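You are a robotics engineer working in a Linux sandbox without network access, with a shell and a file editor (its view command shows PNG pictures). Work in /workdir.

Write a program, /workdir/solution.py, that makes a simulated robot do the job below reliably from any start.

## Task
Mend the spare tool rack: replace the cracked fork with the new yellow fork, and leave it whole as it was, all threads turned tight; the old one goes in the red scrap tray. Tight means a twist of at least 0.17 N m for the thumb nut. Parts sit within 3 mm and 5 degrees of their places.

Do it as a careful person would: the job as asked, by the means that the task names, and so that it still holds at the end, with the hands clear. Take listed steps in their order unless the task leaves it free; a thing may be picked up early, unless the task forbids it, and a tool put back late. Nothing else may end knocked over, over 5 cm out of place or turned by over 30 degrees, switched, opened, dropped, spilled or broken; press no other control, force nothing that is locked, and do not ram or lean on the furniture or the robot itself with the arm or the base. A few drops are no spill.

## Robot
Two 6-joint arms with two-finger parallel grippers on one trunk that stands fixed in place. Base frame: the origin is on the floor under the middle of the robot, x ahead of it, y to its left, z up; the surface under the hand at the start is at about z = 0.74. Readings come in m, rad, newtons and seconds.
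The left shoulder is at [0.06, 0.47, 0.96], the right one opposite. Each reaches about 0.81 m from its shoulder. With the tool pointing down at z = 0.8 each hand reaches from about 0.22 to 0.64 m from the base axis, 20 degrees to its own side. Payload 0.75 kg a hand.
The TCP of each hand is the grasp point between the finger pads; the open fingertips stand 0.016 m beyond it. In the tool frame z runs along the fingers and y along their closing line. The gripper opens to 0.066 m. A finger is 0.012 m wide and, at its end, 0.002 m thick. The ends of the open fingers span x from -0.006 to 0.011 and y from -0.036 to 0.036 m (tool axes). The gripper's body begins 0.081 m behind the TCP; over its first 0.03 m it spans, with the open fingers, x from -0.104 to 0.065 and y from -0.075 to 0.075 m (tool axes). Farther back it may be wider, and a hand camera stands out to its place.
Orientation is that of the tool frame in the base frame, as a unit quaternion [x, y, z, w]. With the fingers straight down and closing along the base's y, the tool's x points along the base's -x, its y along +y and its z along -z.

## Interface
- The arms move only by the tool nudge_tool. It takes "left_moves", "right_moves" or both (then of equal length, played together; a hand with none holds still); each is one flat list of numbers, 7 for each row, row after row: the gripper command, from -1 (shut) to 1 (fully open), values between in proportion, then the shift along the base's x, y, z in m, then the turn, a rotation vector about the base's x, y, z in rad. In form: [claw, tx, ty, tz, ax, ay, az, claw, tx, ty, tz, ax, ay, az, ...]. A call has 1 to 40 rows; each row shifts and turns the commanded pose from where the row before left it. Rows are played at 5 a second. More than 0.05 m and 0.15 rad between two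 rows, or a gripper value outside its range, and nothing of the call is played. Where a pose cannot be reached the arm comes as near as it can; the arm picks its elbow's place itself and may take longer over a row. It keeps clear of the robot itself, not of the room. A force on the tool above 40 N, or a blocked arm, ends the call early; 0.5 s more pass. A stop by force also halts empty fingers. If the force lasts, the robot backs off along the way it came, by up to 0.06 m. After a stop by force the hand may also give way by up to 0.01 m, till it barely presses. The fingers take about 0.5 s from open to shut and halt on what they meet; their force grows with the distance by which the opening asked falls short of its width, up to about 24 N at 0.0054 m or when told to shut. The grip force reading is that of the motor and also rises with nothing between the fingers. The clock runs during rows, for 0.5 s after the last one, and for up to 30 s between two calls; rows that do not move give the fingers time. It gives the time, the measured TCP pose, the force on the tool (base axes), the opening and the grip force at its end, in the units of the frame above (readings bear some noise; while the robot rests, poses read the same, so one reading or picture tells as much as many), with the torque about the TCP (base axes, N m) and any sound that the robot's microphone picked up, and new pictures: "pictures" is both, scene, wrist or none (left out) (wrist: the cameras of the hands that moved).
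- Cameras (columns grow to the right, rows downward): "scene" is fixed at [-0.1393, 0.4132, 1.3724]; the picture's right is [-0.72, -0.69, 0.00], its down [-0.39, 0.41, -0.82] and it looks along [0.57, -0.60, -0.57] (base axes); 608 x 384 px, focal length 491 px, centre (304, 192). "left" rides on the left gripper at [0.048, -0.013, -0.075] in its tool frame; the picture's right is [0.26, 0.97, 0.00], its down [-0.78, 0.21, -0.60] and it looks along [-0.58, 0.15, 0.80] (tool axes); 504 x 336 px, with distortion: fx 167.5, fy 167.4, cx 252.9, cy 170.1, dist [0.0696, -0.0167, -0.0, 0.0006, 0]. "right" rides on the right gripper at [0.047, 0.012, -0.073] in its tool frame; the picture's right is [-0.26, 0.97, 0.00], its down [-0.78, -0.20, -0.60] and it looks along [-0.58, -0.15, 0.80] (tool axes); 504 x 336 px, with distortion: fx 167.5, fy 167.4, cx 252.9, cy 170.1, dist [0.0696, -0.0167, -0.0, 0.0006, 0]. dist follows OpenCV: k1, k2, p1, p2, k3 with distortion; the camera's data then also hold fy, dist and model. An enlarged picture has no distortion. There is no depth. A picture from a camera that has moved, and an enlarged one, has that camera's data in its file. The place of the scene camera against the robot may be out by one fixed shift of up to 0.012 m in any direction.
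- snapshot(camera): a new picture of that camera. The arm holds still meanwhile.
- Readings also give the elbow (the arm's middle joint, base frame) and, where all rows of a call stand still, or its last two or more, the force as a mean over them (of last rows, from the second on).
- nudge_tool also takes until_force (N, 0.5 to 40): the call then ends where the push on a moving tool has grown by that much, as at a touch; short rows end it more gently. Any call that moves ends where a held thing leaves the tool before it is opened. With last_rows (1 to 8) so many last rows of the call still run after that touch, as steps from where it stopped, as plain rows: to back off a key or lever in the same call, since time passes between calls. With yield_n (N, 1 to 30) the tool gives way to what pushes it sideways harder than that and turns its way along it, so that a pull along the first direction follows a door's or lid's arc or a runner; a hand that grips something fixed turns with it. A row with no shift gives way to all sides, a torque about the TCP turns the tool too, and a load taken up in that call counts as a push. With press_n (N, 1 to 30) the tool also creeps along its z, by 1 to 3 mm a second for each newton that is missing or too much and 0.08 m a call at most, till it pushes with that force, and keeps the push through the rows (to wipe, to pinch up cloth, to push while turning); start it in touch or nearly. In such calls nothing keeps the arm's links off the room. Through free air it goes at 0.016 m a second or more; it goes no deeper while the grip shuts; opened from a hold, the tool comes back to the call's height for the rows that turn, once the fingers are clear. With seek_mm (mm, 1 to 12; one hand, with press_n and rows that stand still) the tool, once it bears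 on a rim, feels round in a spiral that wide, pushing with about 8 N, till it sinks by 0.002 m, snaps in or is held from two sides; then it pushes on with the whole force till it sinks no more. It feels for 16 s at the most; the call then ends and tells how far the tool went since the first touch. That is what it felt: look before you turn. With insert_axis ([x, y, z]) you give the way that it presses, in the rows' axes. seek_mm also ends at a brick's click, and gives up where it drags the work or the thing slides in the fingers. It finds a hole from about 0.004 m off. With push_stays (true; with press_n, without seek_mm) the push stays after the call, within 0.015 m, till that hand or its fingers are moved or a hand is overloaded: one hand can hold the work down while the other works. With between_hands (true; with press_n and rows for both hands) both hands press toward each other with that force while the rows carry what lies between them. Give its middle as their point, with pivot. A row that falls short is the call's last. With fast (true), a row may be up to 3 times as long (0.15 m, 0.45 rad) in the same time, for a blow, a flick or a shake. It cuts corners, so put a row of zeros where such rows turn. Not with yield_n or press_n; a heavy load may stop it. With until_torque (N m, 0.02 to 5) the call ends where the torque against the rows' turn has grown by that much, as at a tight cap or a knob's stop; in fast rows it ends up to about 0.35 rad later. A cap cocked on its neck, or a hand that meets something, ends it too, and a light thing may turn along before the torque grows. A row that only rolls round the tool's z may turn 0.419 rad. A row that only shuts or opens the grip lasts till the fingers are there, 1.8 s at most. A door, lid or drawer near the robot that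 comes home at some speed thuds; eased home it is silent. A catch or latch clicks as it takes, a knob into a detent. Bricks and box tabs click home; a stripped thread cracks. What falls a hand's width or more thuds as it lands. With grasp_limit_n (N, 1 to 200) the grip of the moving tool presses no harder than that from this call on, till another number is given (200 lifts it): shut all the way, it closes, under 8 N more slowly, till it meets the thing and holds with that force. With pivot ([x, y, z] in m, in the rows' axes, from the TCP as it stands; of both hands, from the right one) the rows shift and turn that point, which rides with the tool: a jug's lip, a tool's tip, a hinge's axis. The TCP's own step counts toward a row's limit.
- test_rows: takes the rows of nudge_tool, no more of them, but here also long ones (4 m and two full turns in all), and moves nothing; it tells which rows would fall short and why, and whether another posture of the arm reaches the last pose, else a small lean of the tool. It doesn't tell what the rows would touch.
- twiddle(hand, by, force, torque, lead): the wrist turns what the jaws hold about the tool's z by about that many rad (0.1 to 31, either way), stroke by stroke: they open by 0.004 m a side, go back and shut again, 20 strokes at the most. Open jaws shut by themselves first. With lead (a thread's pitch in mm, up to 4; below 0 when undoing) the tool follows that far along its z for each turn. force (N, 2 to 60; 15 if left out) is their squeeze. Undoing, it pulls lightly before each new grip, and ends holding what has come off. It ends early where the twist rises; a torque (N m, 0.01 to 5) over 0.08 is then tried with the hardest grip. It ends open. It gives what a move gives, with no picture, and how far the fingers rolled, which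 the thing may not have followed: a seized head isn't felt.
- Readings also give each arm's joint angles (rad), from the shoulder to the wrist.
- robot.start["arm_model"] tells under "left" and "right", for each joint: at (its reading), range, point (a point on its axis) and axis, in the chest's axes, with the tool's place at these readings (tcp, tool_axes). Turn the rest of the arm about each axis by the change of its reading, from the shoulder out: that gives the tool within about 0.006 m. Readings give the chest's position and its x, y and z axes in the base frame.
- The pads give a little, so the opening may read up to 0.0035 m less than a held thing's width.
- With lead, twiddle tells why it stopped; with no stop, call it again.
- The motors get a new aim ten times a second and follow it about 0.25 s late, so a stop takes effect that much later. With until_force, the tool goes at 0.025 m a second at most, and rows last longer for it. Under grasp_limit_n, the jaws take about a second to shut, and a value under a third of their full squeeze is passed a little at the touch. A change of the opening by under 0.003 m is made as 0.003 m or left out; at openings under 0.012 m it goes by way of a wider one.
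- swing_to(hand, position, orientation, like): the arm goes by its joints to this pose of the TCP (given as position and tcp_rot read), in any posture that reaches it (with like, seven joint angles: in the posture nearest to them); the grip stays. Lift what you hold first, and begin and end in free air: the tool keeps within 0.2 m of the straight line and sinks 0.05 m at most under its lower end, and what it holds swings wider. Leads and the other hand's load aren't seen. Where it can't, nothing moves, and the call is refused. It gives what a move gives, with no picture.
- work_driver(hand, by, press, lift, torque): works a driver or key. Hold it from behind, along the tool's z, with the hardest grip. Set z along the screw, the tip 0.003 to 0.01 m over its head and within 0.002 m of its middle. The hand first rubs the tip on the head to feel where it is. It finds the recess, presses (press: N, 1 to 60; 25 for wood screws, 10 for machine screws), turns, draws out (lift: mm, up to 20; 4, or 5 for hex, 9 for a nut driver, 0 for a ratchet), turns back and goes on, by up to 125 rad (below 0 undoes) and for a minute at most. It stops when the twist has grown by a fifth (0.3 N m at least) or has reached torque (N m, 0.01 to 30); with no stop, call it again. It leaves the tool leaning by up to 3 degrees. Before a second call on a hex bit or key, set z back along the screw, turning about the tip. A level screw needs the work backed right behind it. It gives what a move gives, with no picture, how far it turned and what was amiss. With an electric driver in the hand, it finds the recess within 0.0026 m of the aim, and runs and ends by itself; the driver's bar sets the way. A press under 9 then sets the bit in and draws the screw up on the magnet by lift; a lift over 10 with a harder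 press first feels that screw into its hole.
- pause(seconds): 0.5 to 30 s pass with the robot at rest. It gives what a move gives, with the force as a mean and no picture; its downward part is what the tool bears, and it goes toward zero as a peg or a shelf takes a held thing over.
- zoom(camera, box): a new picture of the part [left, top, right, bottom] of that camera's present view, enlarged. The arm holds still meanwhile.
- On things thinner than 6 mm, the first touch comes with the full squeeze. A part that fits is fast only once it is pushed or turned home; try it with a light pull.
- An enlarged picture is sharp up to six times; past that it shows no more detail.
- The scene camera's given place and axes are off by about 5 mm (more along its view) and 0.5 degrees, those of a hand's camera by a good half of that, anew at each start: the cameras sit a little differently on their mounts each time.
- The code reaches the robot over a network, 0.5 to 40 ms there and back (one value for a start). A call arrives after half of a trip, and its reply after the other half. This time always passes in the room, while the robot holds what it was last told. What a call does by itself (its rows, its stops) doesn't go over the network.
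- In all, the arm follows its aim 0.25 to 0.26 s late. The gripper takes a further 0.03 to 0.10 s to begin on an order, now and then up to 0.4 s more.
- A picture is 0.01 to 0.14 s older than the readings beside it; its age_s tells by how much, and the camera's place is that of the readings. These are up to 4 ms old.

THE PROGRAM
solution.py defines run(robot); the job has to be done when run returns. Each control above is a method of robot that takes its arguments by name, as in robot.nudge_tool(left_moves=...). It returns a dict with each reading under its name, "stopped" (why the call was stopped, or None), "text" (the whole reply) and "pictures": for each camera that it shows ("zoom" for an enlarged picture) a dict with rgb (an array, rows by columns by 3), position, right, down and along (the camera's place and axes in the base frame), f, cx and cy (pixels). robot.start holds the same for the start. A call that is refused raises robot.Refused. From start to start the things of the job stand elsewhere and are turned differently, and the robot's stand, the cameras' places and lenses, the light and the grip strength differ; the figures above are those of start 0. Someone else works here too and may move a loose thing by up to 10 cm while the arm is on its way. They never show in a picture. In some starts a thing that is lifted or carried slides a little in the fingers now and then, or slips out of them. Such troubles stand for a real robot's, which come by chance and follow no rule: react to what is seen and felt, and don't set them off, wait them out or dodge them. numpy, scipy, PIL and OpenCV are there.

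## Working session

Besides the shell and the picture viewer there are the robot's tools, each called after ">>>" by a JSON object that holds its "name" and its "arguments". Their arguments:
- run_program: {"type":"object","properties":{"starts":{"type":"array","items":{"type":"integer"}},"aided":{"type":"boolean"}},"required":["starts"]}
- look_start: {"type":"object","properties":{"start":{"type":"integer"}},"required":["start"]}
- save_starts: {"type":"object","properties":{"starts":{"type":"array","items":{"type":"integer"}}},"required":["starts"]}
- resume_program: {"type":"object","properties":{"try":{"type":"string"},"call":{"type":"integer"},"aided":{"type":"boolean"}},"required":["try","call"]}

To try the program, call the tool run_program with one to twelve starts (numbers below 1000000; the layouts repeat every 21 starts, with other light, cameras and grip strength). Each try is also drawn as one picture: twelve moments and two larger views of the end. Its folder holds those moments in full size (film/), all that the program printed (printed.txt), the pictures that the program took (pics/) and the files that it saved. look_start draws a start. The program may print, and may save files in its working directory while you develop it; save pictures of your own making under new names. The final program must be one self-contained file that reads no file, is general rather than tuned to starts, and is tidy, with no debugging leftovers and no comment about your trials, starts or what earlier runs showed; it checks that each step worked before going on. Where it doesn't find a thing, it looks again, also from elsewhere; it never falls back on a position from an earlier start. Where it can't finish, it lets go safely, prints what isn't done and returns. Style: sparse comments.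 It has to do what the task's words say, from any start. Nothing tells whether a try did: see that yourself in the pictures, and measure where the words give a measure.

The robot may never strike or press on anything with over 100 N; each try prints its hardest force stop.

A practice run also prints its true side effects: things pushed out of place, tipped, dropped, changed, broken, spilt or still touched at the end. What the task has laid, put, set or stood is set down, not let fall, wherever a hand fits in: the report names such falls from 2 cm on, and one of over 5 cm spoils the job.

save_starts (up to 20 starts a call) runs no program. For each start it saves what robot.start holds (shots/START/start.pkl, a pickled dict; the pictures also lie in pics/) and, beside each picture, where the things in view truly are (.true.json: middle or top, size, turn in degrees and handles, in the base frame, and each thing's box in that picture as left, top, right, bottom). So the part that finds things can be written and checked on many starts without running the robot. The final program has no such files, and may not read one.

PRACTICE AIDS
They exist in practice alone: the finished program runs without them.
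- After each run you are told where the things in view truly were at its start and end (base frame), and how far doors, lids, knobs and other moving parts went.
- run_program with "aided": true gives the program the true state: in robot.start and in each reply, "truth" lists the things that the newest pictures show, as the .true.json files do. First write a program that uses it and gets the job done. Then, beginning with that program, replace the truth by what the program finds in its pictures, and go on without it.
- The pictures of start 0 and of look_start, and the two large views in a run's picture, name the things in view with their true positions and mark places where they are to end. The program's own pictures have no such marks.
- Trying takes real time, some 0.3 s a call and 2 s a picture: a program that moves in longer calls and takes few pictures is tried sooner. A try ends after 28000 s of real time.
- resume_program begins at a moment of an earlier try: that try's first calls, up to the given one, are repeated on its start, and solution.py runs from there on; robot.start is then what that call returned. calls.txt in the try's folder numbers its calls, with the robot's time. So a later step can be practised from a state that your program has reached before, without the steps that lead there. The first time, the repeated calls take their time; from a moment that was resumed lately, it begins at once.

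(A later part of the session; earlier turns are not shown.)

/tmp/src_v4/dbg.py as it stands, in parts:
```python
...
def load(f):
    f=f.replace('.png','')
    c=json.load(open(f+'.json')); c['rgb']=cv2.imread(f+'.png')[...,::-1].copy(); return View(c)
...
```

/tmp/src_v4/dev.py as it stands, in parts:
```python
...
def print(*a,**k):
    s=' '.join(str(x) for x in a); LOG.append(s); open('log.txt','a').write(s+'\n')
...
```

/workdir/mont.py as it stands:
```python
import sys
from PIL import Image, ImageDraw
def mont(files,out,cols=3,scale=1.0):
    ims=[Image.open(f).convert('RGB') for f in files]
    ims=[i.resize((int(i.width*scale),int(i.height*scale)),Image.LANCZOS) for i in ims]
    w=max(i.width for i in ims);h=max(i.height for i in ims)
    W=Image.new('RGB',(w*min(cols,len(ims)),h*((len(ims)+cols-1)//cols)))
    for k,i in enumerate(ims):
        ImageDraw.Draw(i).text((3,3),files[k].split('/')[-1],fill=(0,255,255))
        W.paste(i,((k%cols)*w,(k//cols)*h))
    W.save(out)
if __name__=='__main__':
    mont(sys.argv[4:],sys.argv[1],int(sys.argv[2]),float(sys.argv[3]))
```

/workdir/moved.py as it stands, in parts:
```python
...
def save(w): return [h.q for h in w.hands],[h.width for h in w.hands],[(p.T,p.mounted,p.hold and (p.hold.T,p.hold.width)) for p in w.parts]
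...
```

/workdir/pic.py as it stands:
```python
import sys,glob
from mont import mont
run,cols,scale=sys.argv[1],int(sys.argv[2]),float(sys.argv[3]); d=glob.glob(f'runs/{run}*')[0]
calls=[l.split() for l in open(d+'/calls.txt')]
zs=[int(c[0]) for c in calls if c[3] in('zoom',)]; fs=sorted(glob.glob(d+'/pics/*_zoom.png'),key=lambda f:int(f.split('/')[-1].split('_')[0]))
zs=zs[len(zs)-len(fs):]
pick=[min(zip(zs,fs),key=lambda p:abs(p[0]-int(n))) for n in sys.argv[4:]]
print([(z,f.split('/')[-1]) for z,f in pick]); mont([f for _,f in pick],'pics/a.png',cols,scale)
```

```bash
cd /workdir && sed -n 20,59p src/job.py; sed -n 176,330p src/job.py
```

```text
        self.sides = cycle((0, -1, 1, -1))

    def assign_hands(self):
        left, right = [self.lever(hand, shift()) for hand in self.hands]
        self.worker = self.hands[0] if left < right - .04 else self.hands[1]
        self.helper = self.other(self.worker)
        for nut in self.nuts:
            nut.stroke = self.plan_strokes(nut)

    def lever(self, hand, T):
        return np.linalg.norm((apply(twist(hand.x[:6]) @ hand.base, hand.shoulder) - T[:3, 3])[:2])

    def free_hands(self, but=None):
        return [hand for hand in (self.worker, self.helper) if self.in_hand(hand) in (None, but)]

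    def ease(self, T, grasp, room):
        return room.rate(grasp.hand, [raised(T @ grasp.T, .03), T @ grasp.T], grasp.opening)

    def station_room(self, *skip):
        return self.room(self.worker, self.old, self.new, self.strip, self.holder, *skip, alone=True)

    def rack_options(self, part):
        """The grasps in which the working hand serves the part's place on the rack, the least tilted first."""
        if part in self.nuts:
            return [part.grasp(self.worker, part.stroke[0], a) for a in part.turns]
        room = self.station_room(*self.nuts)
        scores = {t: min(self.ease(part.home, part.grasp(self.worker, t), room), .7) for t in range(12, 44, 2)}
        if not max(scores.values()):
            raise Trouble(f'the place of the {part.name} is out of reach')
        tilts = [t for t in scores if scores[t] >= max(scores.values())]
        return [part.grasp(self.worker, t, a) for t in tilts[:10:3] for a in part.turns]

    def rooms(self, part, later=False):
        gone = [p for p in self.parts if p.mounted and later and part is self.new]
        return {hand: self.room(hand, part, *gone, alone=self.holder.hand is not self.other(hand)) for hand in self.hands}

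    def best_grasp(self, T, options, rooms):
        best = 0., None
        for grasp in options:
            best = max(best, (self.ease(T, grasp, rooms[grasp.hand]), grasp), key=first)
    def attach(self, part, grasp):
        miss = inv(grasp.T) @ inv(part.T) @ grasp.hand.tip
        miss[1, 3] = 0
        part.hold = grasp._replace(T=grasp.T @ miss)

    def lift(self, part):
        hand, start, width, push = part.hand, part.hand.tip, part.hand.width, 0
        top, risen = STUD_TOP + .008 - part.T[2, 3] if part.mounted else .012, 0.
        while risen < top - .005:
            if push > 6:
                raise Trouble(f'the {part.name} is stuck')
            hand.move(raised(start, min(risen + .013, top)), .003 if part.mounted else .006, force=(0, 0, push))
            self.check_hold(hand)
            self.trace('lift', hand, start, part)
            if part.mounted and hand.width < width - .0025:
                raise Trouble(f'a finger has slid off the {part.name}')
            before, risen = risen, hand.tip[2, 3] - start[2, 3]
            push += 3 * (risen < before + .003)
        self.inspect(part, part.mounted)
        part.mounted = False
        self.trace('held', hand, start, part)

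    def aim(self, part, T):
        """The hand's pose that brings a held part to T, pitched as little as its reach demands."""
        for pitch in (0, -2, 2, -4, 4, -7, 7, -10, 10, -15, 15, -22, 22):
            G = off_the_table(T @ part.hold.T) @ turn(y=np.radians(pitch))
            if all(part.hand.joints(raised(G, h)) is not None for h in (-.004, .03)):
                return G
        raise Trouble(f'the place for the {part.name} is out of reach')

    def lower(self, hand, G, depth):
        """Let the hand down from G by up to depth; True if it comes to rest on something."""
        for drop in np.arange(.004, depth + .008, .004):
            before = hand.tip[2, 3]
            hand.move(raised(G, -drop), .004)
            self.check_hold(hand)
            if hand.tip[2, 3] > before - .0015 and (hand.tip[2, 3] > G[2, 3] - drop + .004 or hand.force[2] > 13):
                return True
        return False

    def release(self, part):
        grasp = part.hold
        grasp.hand.load = 0.
        grasp.hand.relax()
        part.T, part.hold = part.T if part.mounted else part.pose, None
        grasp.hand.grip(grasp.opening)

    def set_down(self, part, T):
        """Put a held part down at T; False if something is in the way."""
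        hand, clear = part.hand, .03 if T[2, 3] < TABLE_Z + .001 else .045
        self.make_way(hand)
        self.travel(hand, raised(self.aim(part, T), clear))
        self.inspect(part, False)
        G = self.aim(part, T)
        hand.settle(raised(G, clear - .018), .002)
        self.lower(hand, raised(G, clear - .018), clear)
        self.trace('set', hand, G, part)
        if hand.tip[2, 3] > G[2, 3] + .007:
            hand.move(raised(G, clear), .006)
            return False
        self.release(part)
        part.T = level(part.T, min(T[2, 3], TABLE_Z + .002))
        hand.move(raised(G, clear), .006)
        self.sight(hand, part)
        self.trace('lies', hand, G, part)
        return True

    def persist(self, step, *arguments):
        """Repeat a step until it says that it is done, finding again what gets lost on the way."""
        setbacks = 0
        for _ in range(20):
            try:
                if step(*arguments):
                    return
            except Lost as lost:
                print(lost)
                self.recover(lost.part)
            except Gone:
                raise
            except Trouble as trouble:
                setbacks += 1
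                if setbacks > 2:
                    raise
                print(trouble)
                self.regroup()
        raise Trouble(f'{step.__name__} fails time and again')

    def recover(self, part):
        if part is self.holder:
            if gap(part.T, part.home)[0] > .05:
                raise Gone('the tool holder is lost')
            part.T = part.home
            return self.back_off(self.worker)
        near = part.home is not None and np.linalg.norm((part.T - part.home)[:2, 3]) < .03
        part.mounted, last, lie = False, part.T, part.lie
        if not (near and self.on_studs(part)):
            self.search(self.free_hands() or [self.worker], part)
            # A nut that leans on something, or that was lost without having moved, lies in no known way.
            leaning = self.things(part).distance(apply(part.T, [(0, 0, .005)]))[0] < .017
            unmoved = part.lie == lie and gap(last, part.T)[0] < .005
            part.awkward = part in self.nuts and not part.aloft and (leaning or unmoved)

    def on_studs(self, part):
        """True if a close look shows the part on its studs."""
        part.rest(0)
        hand, last, grasp = self.worker, part.T, self.rack_options(part)[0]
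        part.T = part.home
        G = part.grasp(hand, *part.stroke[:2]).T if part in self.nuts else grasp.T
        self.make_way(hand)
        self.travel(hand, shift(*part.home[:2, 3], STUD_TOP + .008) @ G @ shift(z=-.02), OPEN)
        self.sight_rack(hand)
        best = .5, last
        for z in np.linspace(part.home[2, 3], THREAD_TOP, 3) if part in self.nuts else [part.home[2, 3]]:
            part.T = shift(*part.home[:2, 3], z)
            T, share = self.measure(hand, part, ON_STUD, firm=True)
            best = max(best, (share * (abs(T[2, 3] - z) < .003), part.T), key=first)
        part.T, part.mounted = best[1], best[1] is not last
        return part.mounted

    def back_off(self, hand):
        """Take a hand off the work, leaving there what is not yet free of it."""
        part = self.in_hand(hand)
        if part and part.mounted:
            self.release(part)
        elif not part:
            hand.relax()
            hand.grip(min(hand.width + .012, OPEN))
        hand.move(hand.tip @ shift(z=-.04), .008)

    def regroup(self):
        if self.holder.hand is not self.worker:
            self.back_off(self.worker)
            self.survey(self.worker, 2)
        for part in self.parts:
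            if part.hold and part is not self.holder:
                self.park(part)

    def stage(self, part, options, needed=True):
        """True once the loose part lies where one of the options can take it; else moves it toward such a place."""
        if part.awkward and self.retrieve(part):
            return False
        now, later, wanted = self.rooms(part), self.rooms(part, True), options
        score = self.best_grasp(part.T, options, later)[0]
        if score > .4:
            return True
        goals = [T for clear, T in islice(self.places(part), 0, None, 5)
                 if clear > .5 and self.best_grasp(T, options, later)[0] > .5][:120]
        grasps = self.any_grasps(part, self.free_hands())
        onward = [grasp for grasp in grasps if any(self.ease(T, grasp, now[grasp.hand]) > .5 for T in goals)]
        other, grasp = self.best_grasp(part.T, onward, now)
        detour = self.best_grasp(part.T, grasps, now)
        if other < min(.4, detour[0] - .1):
            (other, grasp), options = detour, onward
        if max(score, other) < .25 and not part.aloft and (self.retrieve if part in self.nuts else self.drag)(part):
            return False
```

View /workdir/runs/065_start199/film.png

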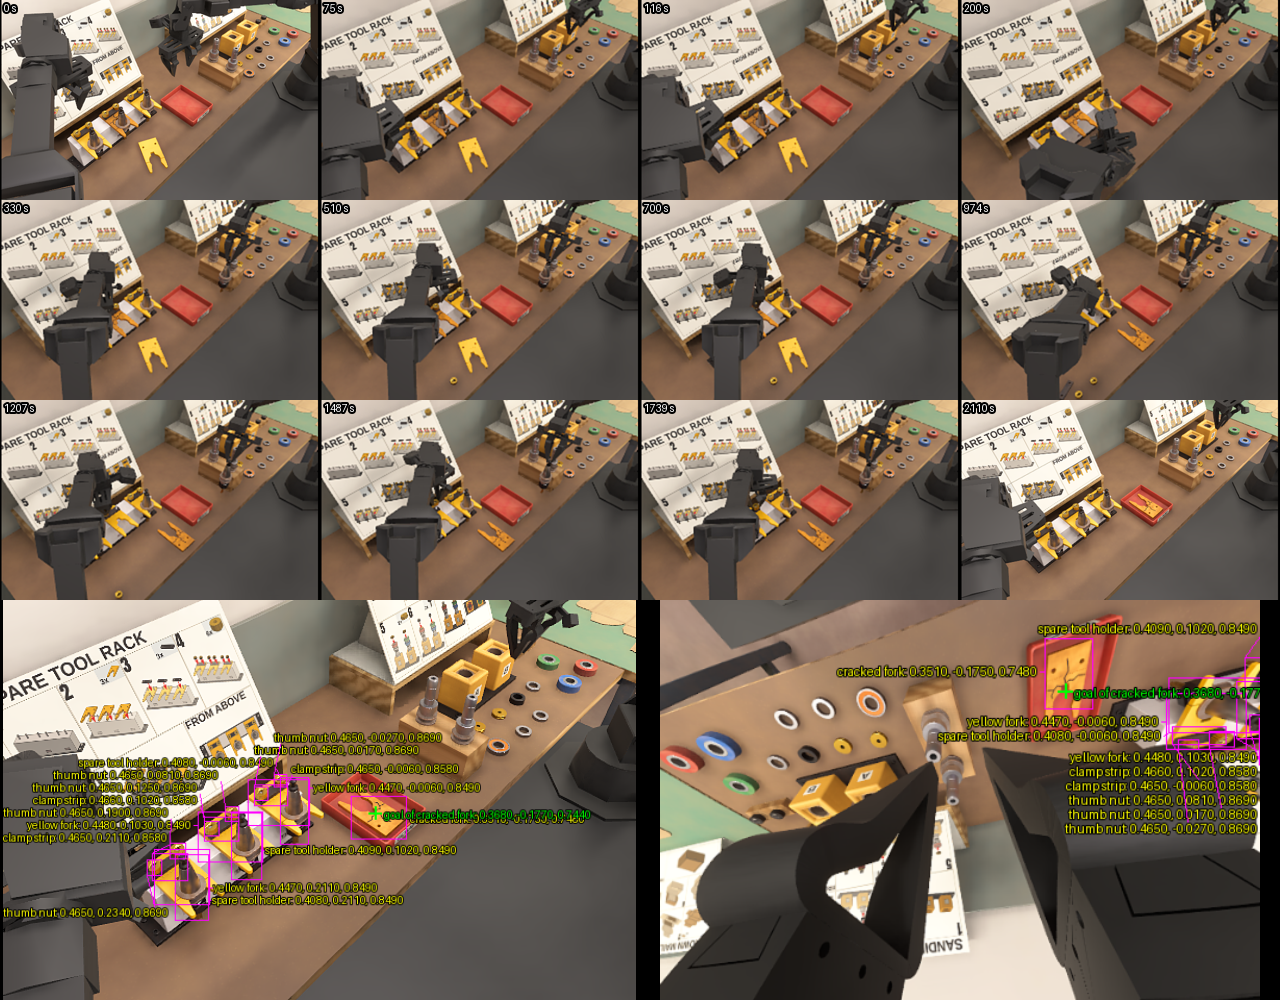

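View /workdir/runs/065_start202/film.png

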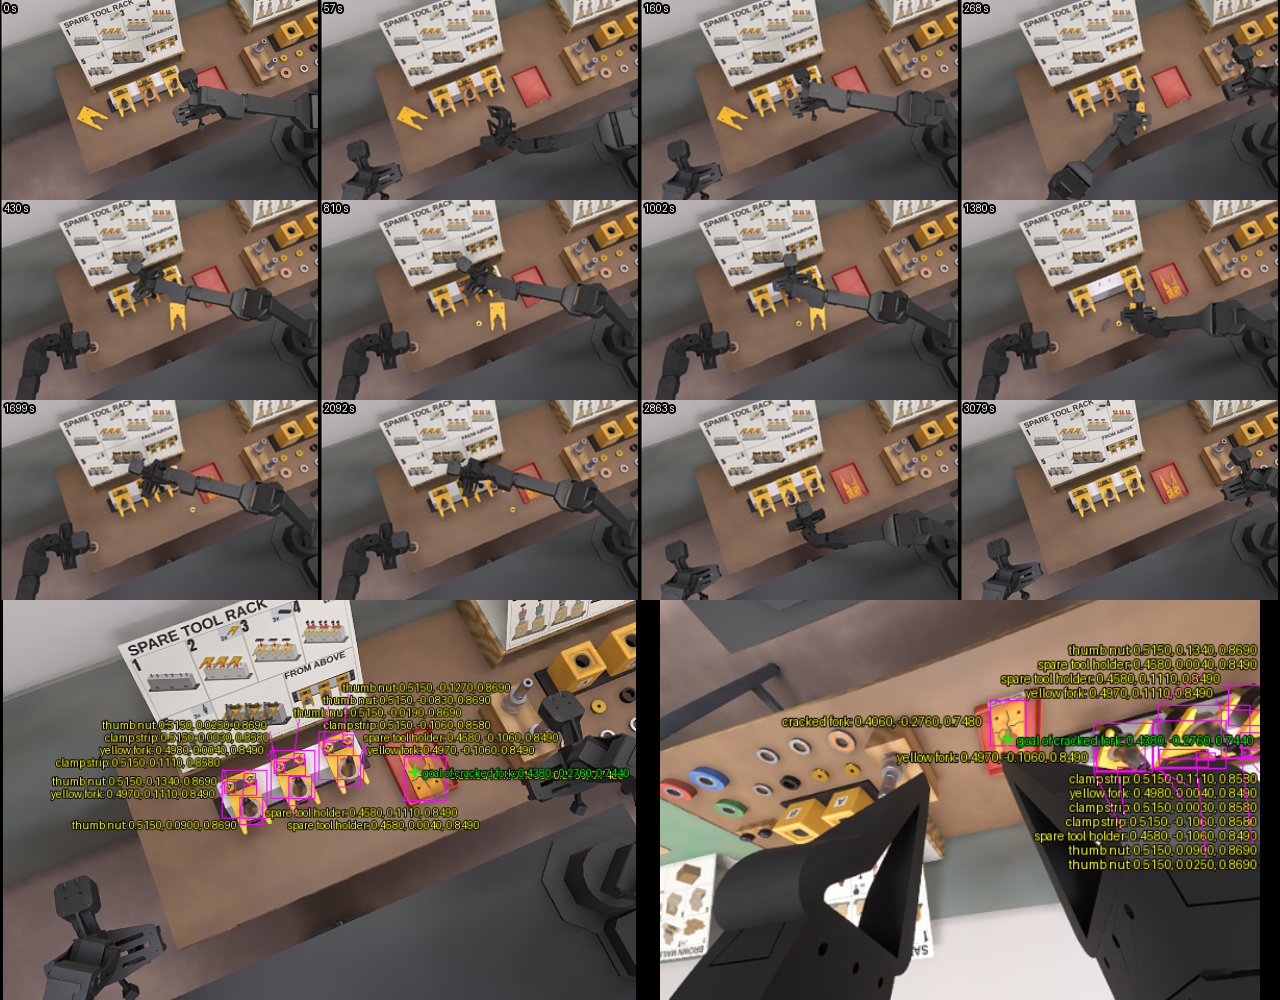

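View /workdir/runs/065_start198/film.png

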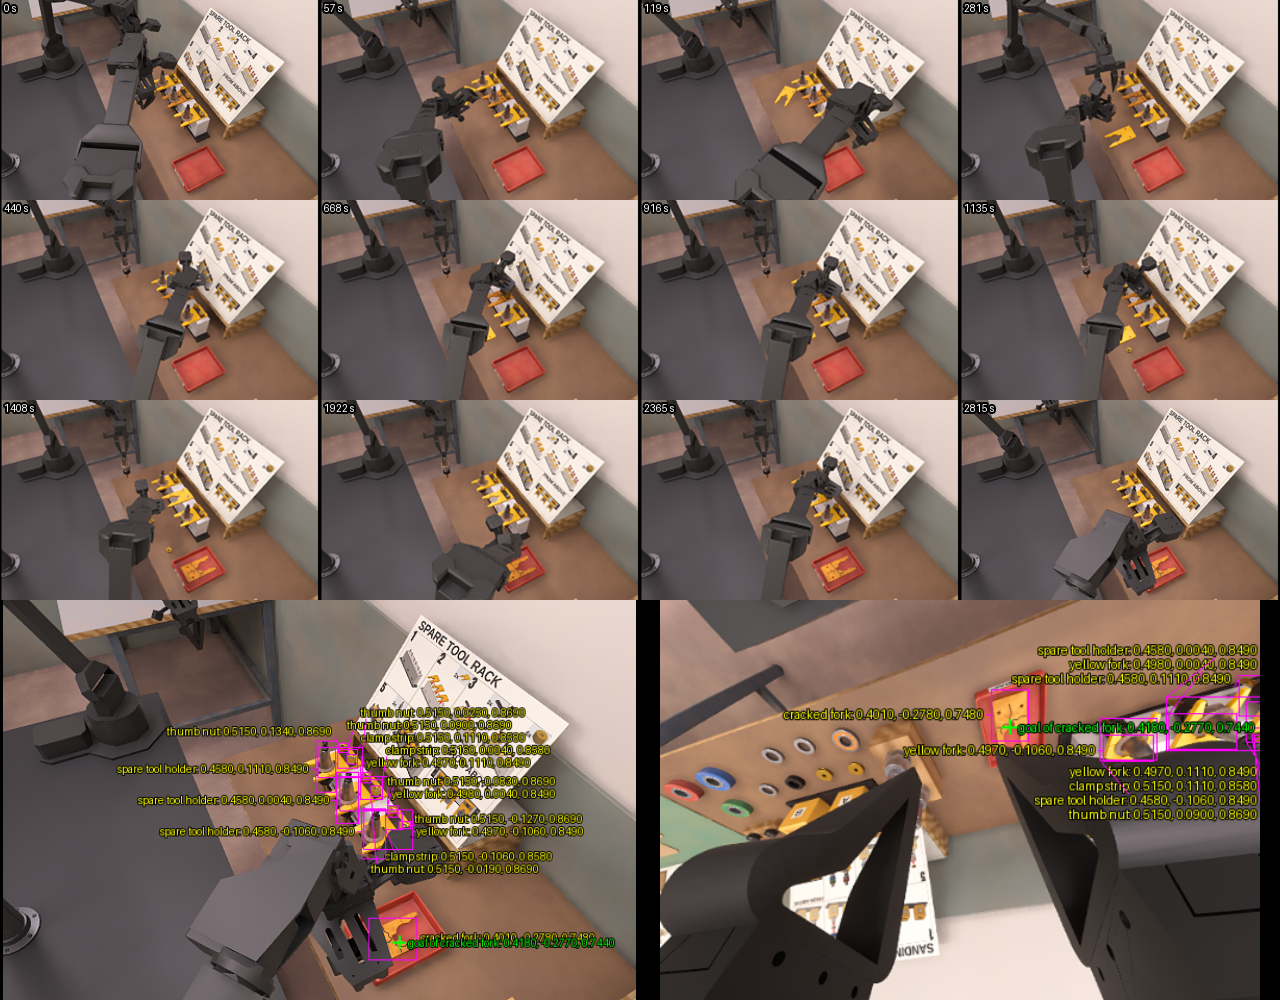

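```bash
cd /workdir && for s in 192 193 194 195 196 197 198 199 200 201 202 203; do echo == $s $(ls runs/065_start$s/pics | wc -l) $(grep -c twiddle runs/065_start$s/calls.txt) scene: $(ls runs/065_start$s/pics | grep -c scene); done; ls runs/065_start192/pics | head -8; sed -n "$(grep -n 'def tighten' src/job.py | cut -d: -f1),+62p" src/job.py
```

```text
== 192 282 0 scene: 2
== 193 268 0 scene: 2
== 194 282 0 scene: 2
== 195 276 0 scene: 2
== 196 308 0 scene: 2
== 197 242 0 scene: 2
== 198 284 0 scene: 2
== 199 264 0 scene: 2
== 200 286 0 scene: 2
== 201 274 0 scene: 2
== 202 336 0 scene: 2
== 203 250 0 scene: 2
000_left.json
000_left.png
000_right.json
000_right.png
000_scene.json
000_scene.png
006_zoom.json
006_zoom.png
    def tighten(self, nut):
        if not self.start_nut(nut):
            return False
        plan, phase, firm = nut.stroke, 0, 0
        self.reach_nut(nut, plan)
        while nut.T[2, 3] - (plan[2] + plan[3]) / 180 * LEAD > nut.home[2, 3] + .0004:
            self.wind_back(nut, plan, phase, 1)
            if not self.turn_nut(nut, plan, 1, -1):
                self.leave_nut()
                return False
            phase = -1
        # The twist reads true only while the hand swings about the stud without rolling.
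        short = plan[0], plan[1], min(plan[2], 24), 0
        phase *= plan[2] / short[2]
        for _ in range(20):
            level_grip = self.wind_back(nut, short, phase, 1)
            peak, phase = self.twist_nut(nut, short)
            self.trace('true', self.worker, self.worker.tip, nut)
            firm = firm + (level_grip and peak > TIGHT) if peak > FREE else 0
            if firm == 3 or self.worker.width < nut.width - .004:
                break
        self.leave_nut()
        nut.tight = firm == 3
        return nut.tight

    def sight_holder(self, hand):
        """Find how far along the fork the holder hangs."""
        holder, best = self.holder, (.4, None)
        self.sight_rack(hand)
        for x in (holder.T[0, 3], SEAT_X, -.066, -.075, -.084):
            if best[0] < .55:
                holder.T = shift(x)
                best = max(best, self.measure(hand, holder, IN_FORK)[::-1], key=first)
        if best[1] is None:
            holder.T = holder.home
            raise Trouble('the tool holder is not seen in the fork')
        holder.T = shift(*best[1][:2, 3])

    def pull_holder(self):
        hand, holder = self.worker, self.holder
        room = self.room(hand, holder, alone=True)
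        options = [holder.grasp(hand, tilt, hand.sign * a) for tilt in (59, 52, 66, 45) for a in (25, 20, 30, 10, 0, 40)]
        score, self.low_grasp = max(((room.rate(hand, [holder.T @ g.T, shift(-.09) @ holder.T @ g.T], .045), g)
                                     for g in options), key=first)
        if not score:
            raise Trouble('the tool holder is out of reach')
        self.make_way(hand)
        self.travel(hand, holder.T @ self.low_grasp.T @ shift(z=-.07), .05)
        self.sight_holder(hand)
        G = holder.T @ self.low_grasp.T
        hand.settle(G @ shift(z=-.025), .002)
        self.sight_rack(hand)
        hand.settle(G)
        if not self.grip_holder(self.low_grasp):
            return False
        self.attach(holder, self.low_grasp)
        G, width, hand.load, holder.mounted = holder.home @ holder.hold.T, hand.width, HOLDER_WEIGHT, True
        for force in (0, 3, 6, 10):
            hand.move(shift(-.03) @ G, .004, force=force * hand.base[:3, :3].T @ (-1, 0, 0))
            self.trace(f'pull {force}', hand, G, holder)
            self.check_hold(hand)
            if hand.width < width - .0015:
                break
```

```bash
cd /workdir && cmp solution.py runs/065_start203/solution.py && cmp solution.py final_v4.py && echo same; grep -n "TIGHT\b" solution.py | head -3; grep -n "#" solution.py | cut -c1-170; grep -n "open(\|pickle\|truth\|imwrite\|trace" solution.py
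python3 - <<'E'
import glob,json,numpy as np
for s in (192,194,198,199,202):
    d=f'runs/065_start{s}'
    sc=json.load(open(d+'/pics/000_scene.json'))
    key=[k for k in sc if 'pos' in k][0]
    fs=sorted(glob.glob(d+'/pics/*_zoom.json'),key=lambda f:int(f.split('/')[-1].split('_')[0]))
    calls=[l.split() for l in open(d+'/calls.txt')]; zs=[(int(c[0]),c[1]) for c in calls if c[3]=='zoom']; zs=zs[len(zs)-len(fs):]
    print(s,[(f.split('/')[-1][:-10],z) for f,z in zip(fs,zs) if np.allclose(json.load(open(f))[key],sc[key],atol=1e-3)])
E
```

```text
same
1190:FREE, TIGHT = .12, .25
1795:            if not holds or drift > .005 or peak > 1.5 * TIGHT or peak > max(TIGHT, now + .04):
1818:            firm = firm + (level_grip and peak > TIGHT) if peak > FREE else 0
17:# Look of each material: yellowness, log brightness, redness, and how far that brightness can be trusted.
289:# Rack frame: origin between the studs of the middle fork on the rail's top, x to the back, z up.
305:# From the nut's own frame to a level one on the table, for each angle at which it can rest (degrees).
505:# What the motors' readings may be off by: the rack's pose, the joints' zeros, their give, the hand's seat, and play.
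757:# The instruction board behind the rack and the neighbouring job to its right.
762:# A tool holder as a stack of octagons, for where its bounding boxes are too coarse.
848:# How far the hand can lean either way before one of its cameras meets the table (degrees).
850:# How far a part may be from where it is thought to be.
1006:        # The holder's rings look alike, so it is also sought at other heights and leans.
1189:# Twist readings (N m) of a nut that runs freely and of a tight one; the wrist's friction adds about 0.05.
1191:# The fingers settle on the nut's ribs, so it turns by whole notches (degrees).
1350:                # Under the strip lies the slightly wider fork, which must not come along.
1453:            # A nut that leans on something, or that was lost without having moved, lies in no known way.
1798:        # A leaning hand reads too little; when the fingers slip over the ribs, the reading's rise is the twist.
1812:        # The twist reads true only while the hand swings about the stud without rolling.
1936:        # One picture may misjudge the depth, so the hand goes by the median of all that is known.
192 []
194 []
198 []
199 []
202 []
```

```bash
cd /workdir && cat runs/065_start192/pics/006_zoom.json | head -c 700; echo; head -c 500 runs/065_start192/pics/000_scene.json; echo; python3 - <<'E'
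import glob,json,numpy as np
for s in (192,194,198,199,202):
    d=f'runs/065_start{s}'
    fs=sorted(glob.glob(d+'/pics/*_zoom.png'),key=lambda f:int(f.split('/')[-1].split('_')[0]))
    calls=[l.split() for l in open(d+'/calls.txt')]; zs=[(int(c[0]),c[1]) for c in calls if c[3]=='zoom']
    print(s,len(fs),len(zs),len(glob.glob(d+'/pics/*_zoom.json')),[ (c[0],c[1],c[3]) for c in calls if c[3] not in('zoom','nudge_tool','swing_to','pause')][:10])
E
sed -n "$(grep -n 'def search' src/world.py | cut -d: -f1),+32p" src/world.py
```

```text
{"position": [0.2069, 0.1204, 1.1141], "right": [-0.2327, 0.9672, -0.1016], "down": [0.4116, 0.1926, 0.8908], "along": [0.8811, 0.1654, -0.443], "f": 496.8, "cx": 246.2, "cy": 234.3, "age_s": 0.029}
{"position": [-0.0913, 0.386, 1.4803], "right": [-0.7443, -0.6678, 0.0], "down": [-0.455, 0.5072, -0.732], "along": [0.4888, -0.5448, -0.6814], "f": 524.9, "cx": 304.0, "cy": 192.0, "age_s": 0.108}
192 138 138 138 []
194 138 138 138 []
198 139 139 139 []
199 129 129 129 []
202 165 165 165 []
    def search(self, hands, part):
        """Look over the table, at the last known place first, until a loose part is found."""
        near = np.array([-.17, self.middle]) if part.T is None else part.T[:2, 3]
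        places, part.T = [np.clip(near, (-.19, -.42), (0, .3))], None
        part.rest(0)
        under_forks = [(-.055, y + self.middle) for y in (-.14, -.06, .06, .14) if part in self.nuts]
        for xs, y0, more in (((-.17, -.04), -.36, under_forks), ((-.22, -.1, .02), -.28, [])):
            grid = [(x, y + self.middle) for x in xs for y in np.arange(y0, .33, .16) if x < -.09 or abs(y) > .16]
            places += sorted(grid + more, key=lambda p: np.linalg.norm(p - near))
        for place in places:
            for again in range(4):
                if not self.look_for(hands, part, place):
                    break
                place, moved = part.T[:2, 3], np.linalg.norm(part.T[:2, 3] - place)
                if again and moved < .015:
                    if part in self.nuts:
                        self.examine(hands, part)
                    return
        raise Gone(f'the {part.name} is not to be seen')

    def examine(self, hands, nut):
        """Tell from close pictures whether a nut stands, leans, lies on its side or lies on its head."""
        guesses, seen = [(lie, a) for lie in NUT_LIES for a in np.radians(range(0, 360, 20 if lie % 180 else 360))], {}
        for tilt, azimuth, hand in product((35, 20, 5, 48), (0, 45, -45, 90, -90), hands):
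            T = tool(nut.T[:3, 3], azimuth * hand.sign, tilt) @ shift(z=-.055)
            if len(seen) < 3 and azimuth * hand.sign not in seen and self.open_room(hand).rate(hand, [T], OPEN) > .3:
                self.make_way(hand)
                self.travel(hand, T, None if self.held(hand) else OPEN)
                place = shift(*self.measure(hand, nut, LOOSE)[0][:2, 3], nut.T[2, 3])
                view, others = self.close_up(hand, nut.items(place), .012), self.around(hand, nut)
                seen[azimuth * hand.sign] = [match_nut(view, hand.tip @ hand.mount, place @ turn(z=yaw), lie, others)
                                             for lie, yaw in guesses]
        if seen:
```

```bash
cd /workdir && python3 - <<'E'
import glob,json,numpy as np
for s in (192,194,198,199,202):
    d=f'runs/065_start{s}'
    fs=sorted(glob.glob(d+'/pics/*_zoom.json'),key=lambda f:int(f.split('/')[-1].split('_')[0]))
    calls=[l.split() for l in open(d+'/calls.txt')]; zs=[(int(c[0]),c[1]) for c in calls if c[3]=='zoom']
    print(s,[(z[0],int(float(z[1])),int(json.load(open(f))['f'])) for f,z in zip(fs,zs) if json.load(open(f))['f']<260])
E
```

```text
192 [(7, 6, 187), (10, 13, 224), (13, 21, 224), (16, 28, 224), (19, 35, 224), (22, 43, 224), (29, 55, 187), (32, 61, 224), (35, 67, 224), (38, 74, 224), (41, 80, 224), (44, 85, 224), (50, 106, 187), (54, 115, 187), (59, 121, 187), (63, 129, 187), (68, 146, 187), (74, 164, 224), (80, 170, 224), (91, 187, 209), (95, 197, 224), (124, 252, 224), (128, 256, 224), (233, 540, 224), (236, 543, 224), (361, 847, 224), (365, 851, 224), (374, 861, 224), (412, 922, 224), (416, 926, 224), (423, 934, 224), (447, 988, 198), (467, 1013, 198), (477, 1032, 259), (497, 1057, 252), (501, 1070, 224), (507, 1076, 224), (509, 1077, 255), (524, 1098, 224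), (526, 1099, 255), (544, 1123, 224), (557, 1139, 187), (561, 1145, 187), (566, 1150, 187), (601, 1216, 224), (611, 1227, 224), (627, 1245, 224), (657, 1290, 224), (662, 1295, 224), (684, 1324, 224), (687, 1327, 224), (822, 1631, 224), (827, 1636, 224), (844, 1658, 224), (869, 1690, 224), (872, 1692, 224), (1003, 2008, 224), (1012, 2023, 231), (1015, 2030, 200), (1025, 2049, 205), (1033, 2061, 224), (1035, 2063, 206), (1046, 2081, 206), (1055, 2099, 224), (1061, 2107, 224), (1081, 2134, 224), (1087, 2142, 224), (1102, 2163, 224), (1108, 2171, 224), (1128, 2198, 224), (1134, 2206, 224), (1151, 2230, 224), (1165, 2243, 224), (1182, 2266, 224), (1206, 2313, 224), (1222, 2337, 224)]
194 [(7, 7, 187), (11, 20, 224), (15, 32, 224), (18, 40, 224), (22, 50, 224), (25, 60, 224), (31, 70, 187), (34, 77, 224), (37, 82, 224), (40, 91, 224), (43, 96, 224), (46, 102, 224), (52, 123, 187), (57, 129, 187), (62, 144, 187), (66, 148, 187), (72, 163, 187), (77, 170, 187), (81, 182, 224), (87, 187, 224), (95, 204, 210), (99, 215, 224), (127, 269, 224), (131, 273, 224), (195, 503, 224), (198, 506, 224), (272, 760, 224), (276, 764, 224), (285, 774, 224), (315, 830, 224), (319, 833, 224), (324, 839, 224), (367, 923, 187), (392, 962, 224), (395, 965, 224), (421, 1000, 224), (455, 1059, 224), (461, 1065, 224), (485, 1096, 224), (522, 1153, 224), (525, 1156, 224), (542, 1180, 224), (545, 1184, 224), (686, 1490, 224), (689, 1492, 224), (709, 1518, 224), (712, 1521, 224), (832, 1816, 224), (842, 1830, 232), (845, 1835, 203), (856, 1855, 210), (861, 1865, 224), (863, 1866, 211), (878, 1889, 211), (887, 1906, 224), (893, 1914, 224), (913, 1943, 224), (919, 1951, 224), (938, 1978, 224), (944, 1986, 224), (964, 2015, 224), (982, 2054, 224), (1004, 2084, 224), (1116, 2283, 187), (1120, 2287, 187)]
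198 [(7, 6, 187), (10, 12, 224), (13, 20, 224), (16, 27, 224), (19, 33, 224), (22, 42, 224), (29, 51, 187), (32, 58, 224), (35, 64, 224), (38, 71, 224), (41, 77, 224), (44, 82, 224), (50, 103, 187), (55, 119, 187), (60, 134, 187), (65, 142, 187), (115, 230, 224), (122, 236, 224), (135, 256, 208), (139, 267, 224), (166, 319, 224), (170, 323, 224), (375, 724, 224), (378, 727, 224), (565, 1112, 224), (569, 1116, 224), (579, 1127, 224), (620, 1197, 224), (624, 1200, 224), (628, 1204, 224), (644, 1225, 224), (653, 1235, 224), (666, 1255, 253), (672, 1277, 198), (692, 1300, 198), (707, 1322, 259), (719, 1337, 253), (724, 1352, 224), (733, 1362, 224), (735, 1363, 253), (759, 1397, 224), (793, 1453, 224), (796, 1456, 224), (820, 1486, 224), (856, 1540, 224), (860, 1543, 224), (877, 1564, 224), (881, 1568, 224), (1050, 1934, 187), (1055, 1939, 187), (1140, 2094, 224), (1145, 2099, 224), (1169, 2131, 224), (1172, 2134, 224), (1369, 2560, 224), (1381, 2585, 235), (1385, 2591, 200), (1396, 2610, 210), (1401, 2618, 224), (1403, 2619, 211), (1417, 2640, 211), (1426, 2657, 224), (1432, 2665, 224), (1449, 2689, 224), (1455, 2697, 224), (1474, 2723, 224), (1484, 2734, 224), (1502, 2761, 224), (1522, 2802, 224)]
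199 [(7, 6, 187), (11, 19, 224), (15, 33, 224), (18, 42, 224), (22, 52, 224), (26, 68, 224), (32, 78, 187), (35, 84, 224), (38, 89, 224), (41, 96, 224), (44, 102, 224), (47, 106, 224), (53, 132, 187), (59, 145, 187), (63, 149, 187), (69, 163, 187), (73, 169, 187), (78, 180, 224), (83, 185, 224), (95, 204, 210), (99, 215, 224), (128, 269, 224), (131, 272, 224), (192, 505, 224), (198, 511, 224), (277, 767, 224), (281, 770, 224), (290, 781, 224), (322, 837, 224), (326, 841, 224), (332, 847, 224), (390, 952, 224), (393, 955, 224), (412, 979, 224), (443, 1019, 187), (447, 1023, 187), (478, 1081, 224), (482, 1084, 224), (499, 1105, 224), (535, 1162, 224), (539, 1165, 224), (556, 1190, 224), (559, 1193, 224), (680, 1473, 224), (684, 1477, 224), (706, 1508, 224), (710, 1513, 224), (852, 1831, 224), (862, 1845, 234), (866, 1852, 202), (876, 1870, 211), (883, 1883, 224), (885, 1884, 213), (894, 1898, 216), (903, 1916, 224), (909, 1924, 224), (930, 1953, 224), (944, 1967, 224), (960, 1988, 224), (966, 1997, 224), (987, 2025, 224), (1005, 2055, 204), (1013, 2064, 203), (1016, 2072, 198), (1019, 2075, 200), (1040, 2101, 198)]
202 [(7, 7, 187), (10, 14, 224), (13, 20, 224), (16, 27, 224), (19, 35, 224), (22, 40, 224), (29, 51, 187), (32, 58, 224), (35, 64, 224), (38, 71, 224), (41, 77, 224), (44, 82, 224), (51, 103, 187), (57, 120, 187), (61, 124, 187), (69, 142, 187), (74, 161, 187), (79, 176, 187), (84, 184, 187), (97, 209, 245), (109, 224, 247), (115, 254, 248), (133, 288, 224), (142, 298, 224), (154, 317, 213), (158, 328, 224), (192, 388, 224), (196, 392, 224), (357, 783, 224), (361, 787, 224), (522, 1148, 224), (526, 1152, 224), (536, 1164, 224), (552, 1185, 224), (559, 1193, 224), (570, 1207, 224), (574, 1212, 224), (607, 1267, 224), (611, 1270, 224), (620, 1281, 224), (632, 1299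, 249), (638, 1322, 198), (641, 1324, 246), (659, 1348, 198), (675, 1373, 241), (695, 1399, 248), (711, 1421, 243), (716, 1435, 224), (725, 1446, 224), (727, 1447, 250), (742, 1468, 224), (744, 1470, 250), (763, 1497, 224), (765, 1498, 250), (790, 1533, 224), (824, 1584, 224), (828, 1588, 224), (852, 1621, 224), (884, 1671, 224), (888, 1675, 224), (905, 1696, 224), (908, 1699, 224), (1122, 2143, 187), (1126, 2148, 187), (1174, 2260, 224), (1179, 2265, 224), (1203, 2297, 224), (1206, 2300, 224), (1394, 2719, 224), (1403, 2736, 234), (1406, 2743, 206), (1416, 2763, 211), (1421, 2772, 224), (1423, 2773, 213), (1438, 2796, 213), (1447, 2813, 224), (1453, 2821, 224), (1472, 2849, 224), (1478, 2857, 224), (1495, 2883, 224), (1512, 2901, 224), (1515, 2908, 224), (1519, 2915, 224), (1533, 2929, 224), (1552, 2957, 224), (1558, 2965, 224), (1573, 2987, 224), (1585, 2998, 224), (1603, 3025, 224), (1623, 3065, 224)]
```

```bash
cd /workdir && python3 pic.py 065_start192 4 0.6 412 423 544 557 561 566 575 590 && cp pics/a.png pics/b1.png && python3 pic.py 065_start198 4 0.6 569 579 1040 1046 1050 1055 1062 1075 && cp pics/a.png pics/b2.png && python3 pic.py 065_start202 4 0.6 522 526 1110 1118 1122 1126 1135 1145 && cp pics/a.png pics/b3.png && python3 -c "
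from PIL import Image
I=[Image.open(f'pics/b{i}.png') for i in (1,2,3)]; W=max(i.width for i in I); M=Image.new('RGB',(W,sum(i.height+12 for i in I)),'white'); y=0
for i in I: M.paste(i,(0,y)); y+=i.height+12
M.save('pics/b.png'); print(M.size)"
```

```text
[(412, '466_zoom.png'), (423, '477_zoom.png'), (544, '602_zoom.png'), (557, '615_zoom.png'), (561, '619_zoom.png'), (566, '624_zoom.png'), (574, '633_zoom.png'), (584, '643_zoom.png')]
[(569, '622_zoom.png'), (579, '632_zoom.png'), (1042, '1106_zoom.png'), (1046, '1110_zoom.png'), (1050, '1114_zoom.png'), (1055, '1119_zoom.png'), (1061, '1125_zoom.png'), (1074, '1138_zoom.png')]
[(522, '580_zoom.png'), (526, '584_zoom.png'), (1113, '1183_zoom.png'), (1117, '1187_zoom.png'), (1122, '1192_zoom.png'), (1126, '1196_zoom.png'), (1132, '1202_zoom.png'), (1144, '1214_zoom.png')]
(1208, 1230)
```

View /workdir/pics/b.png

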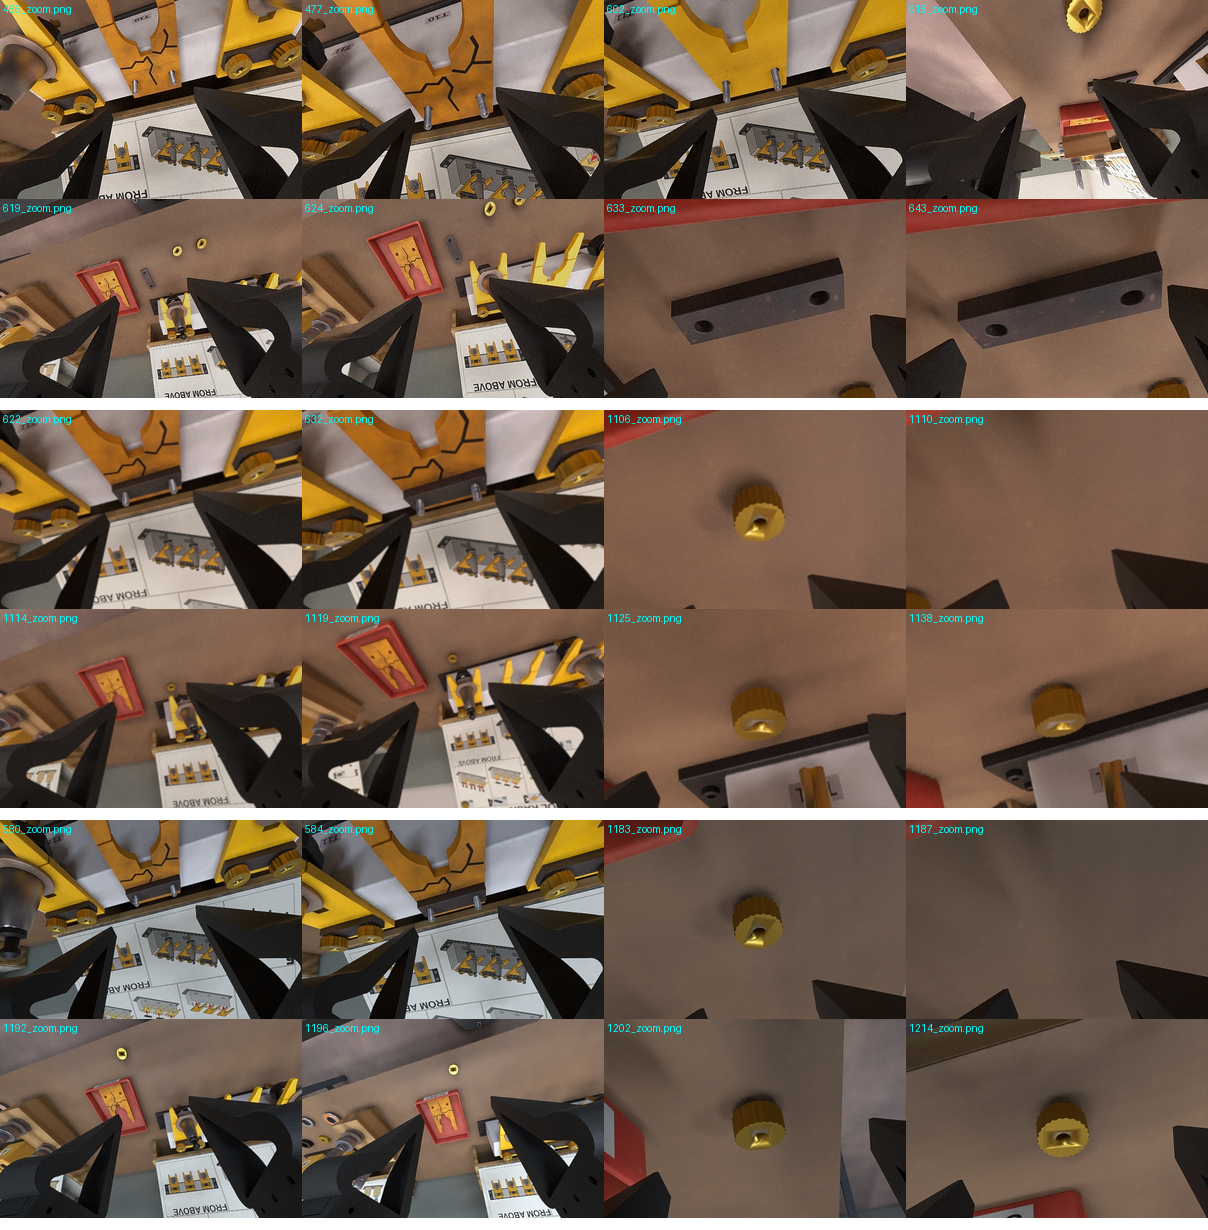

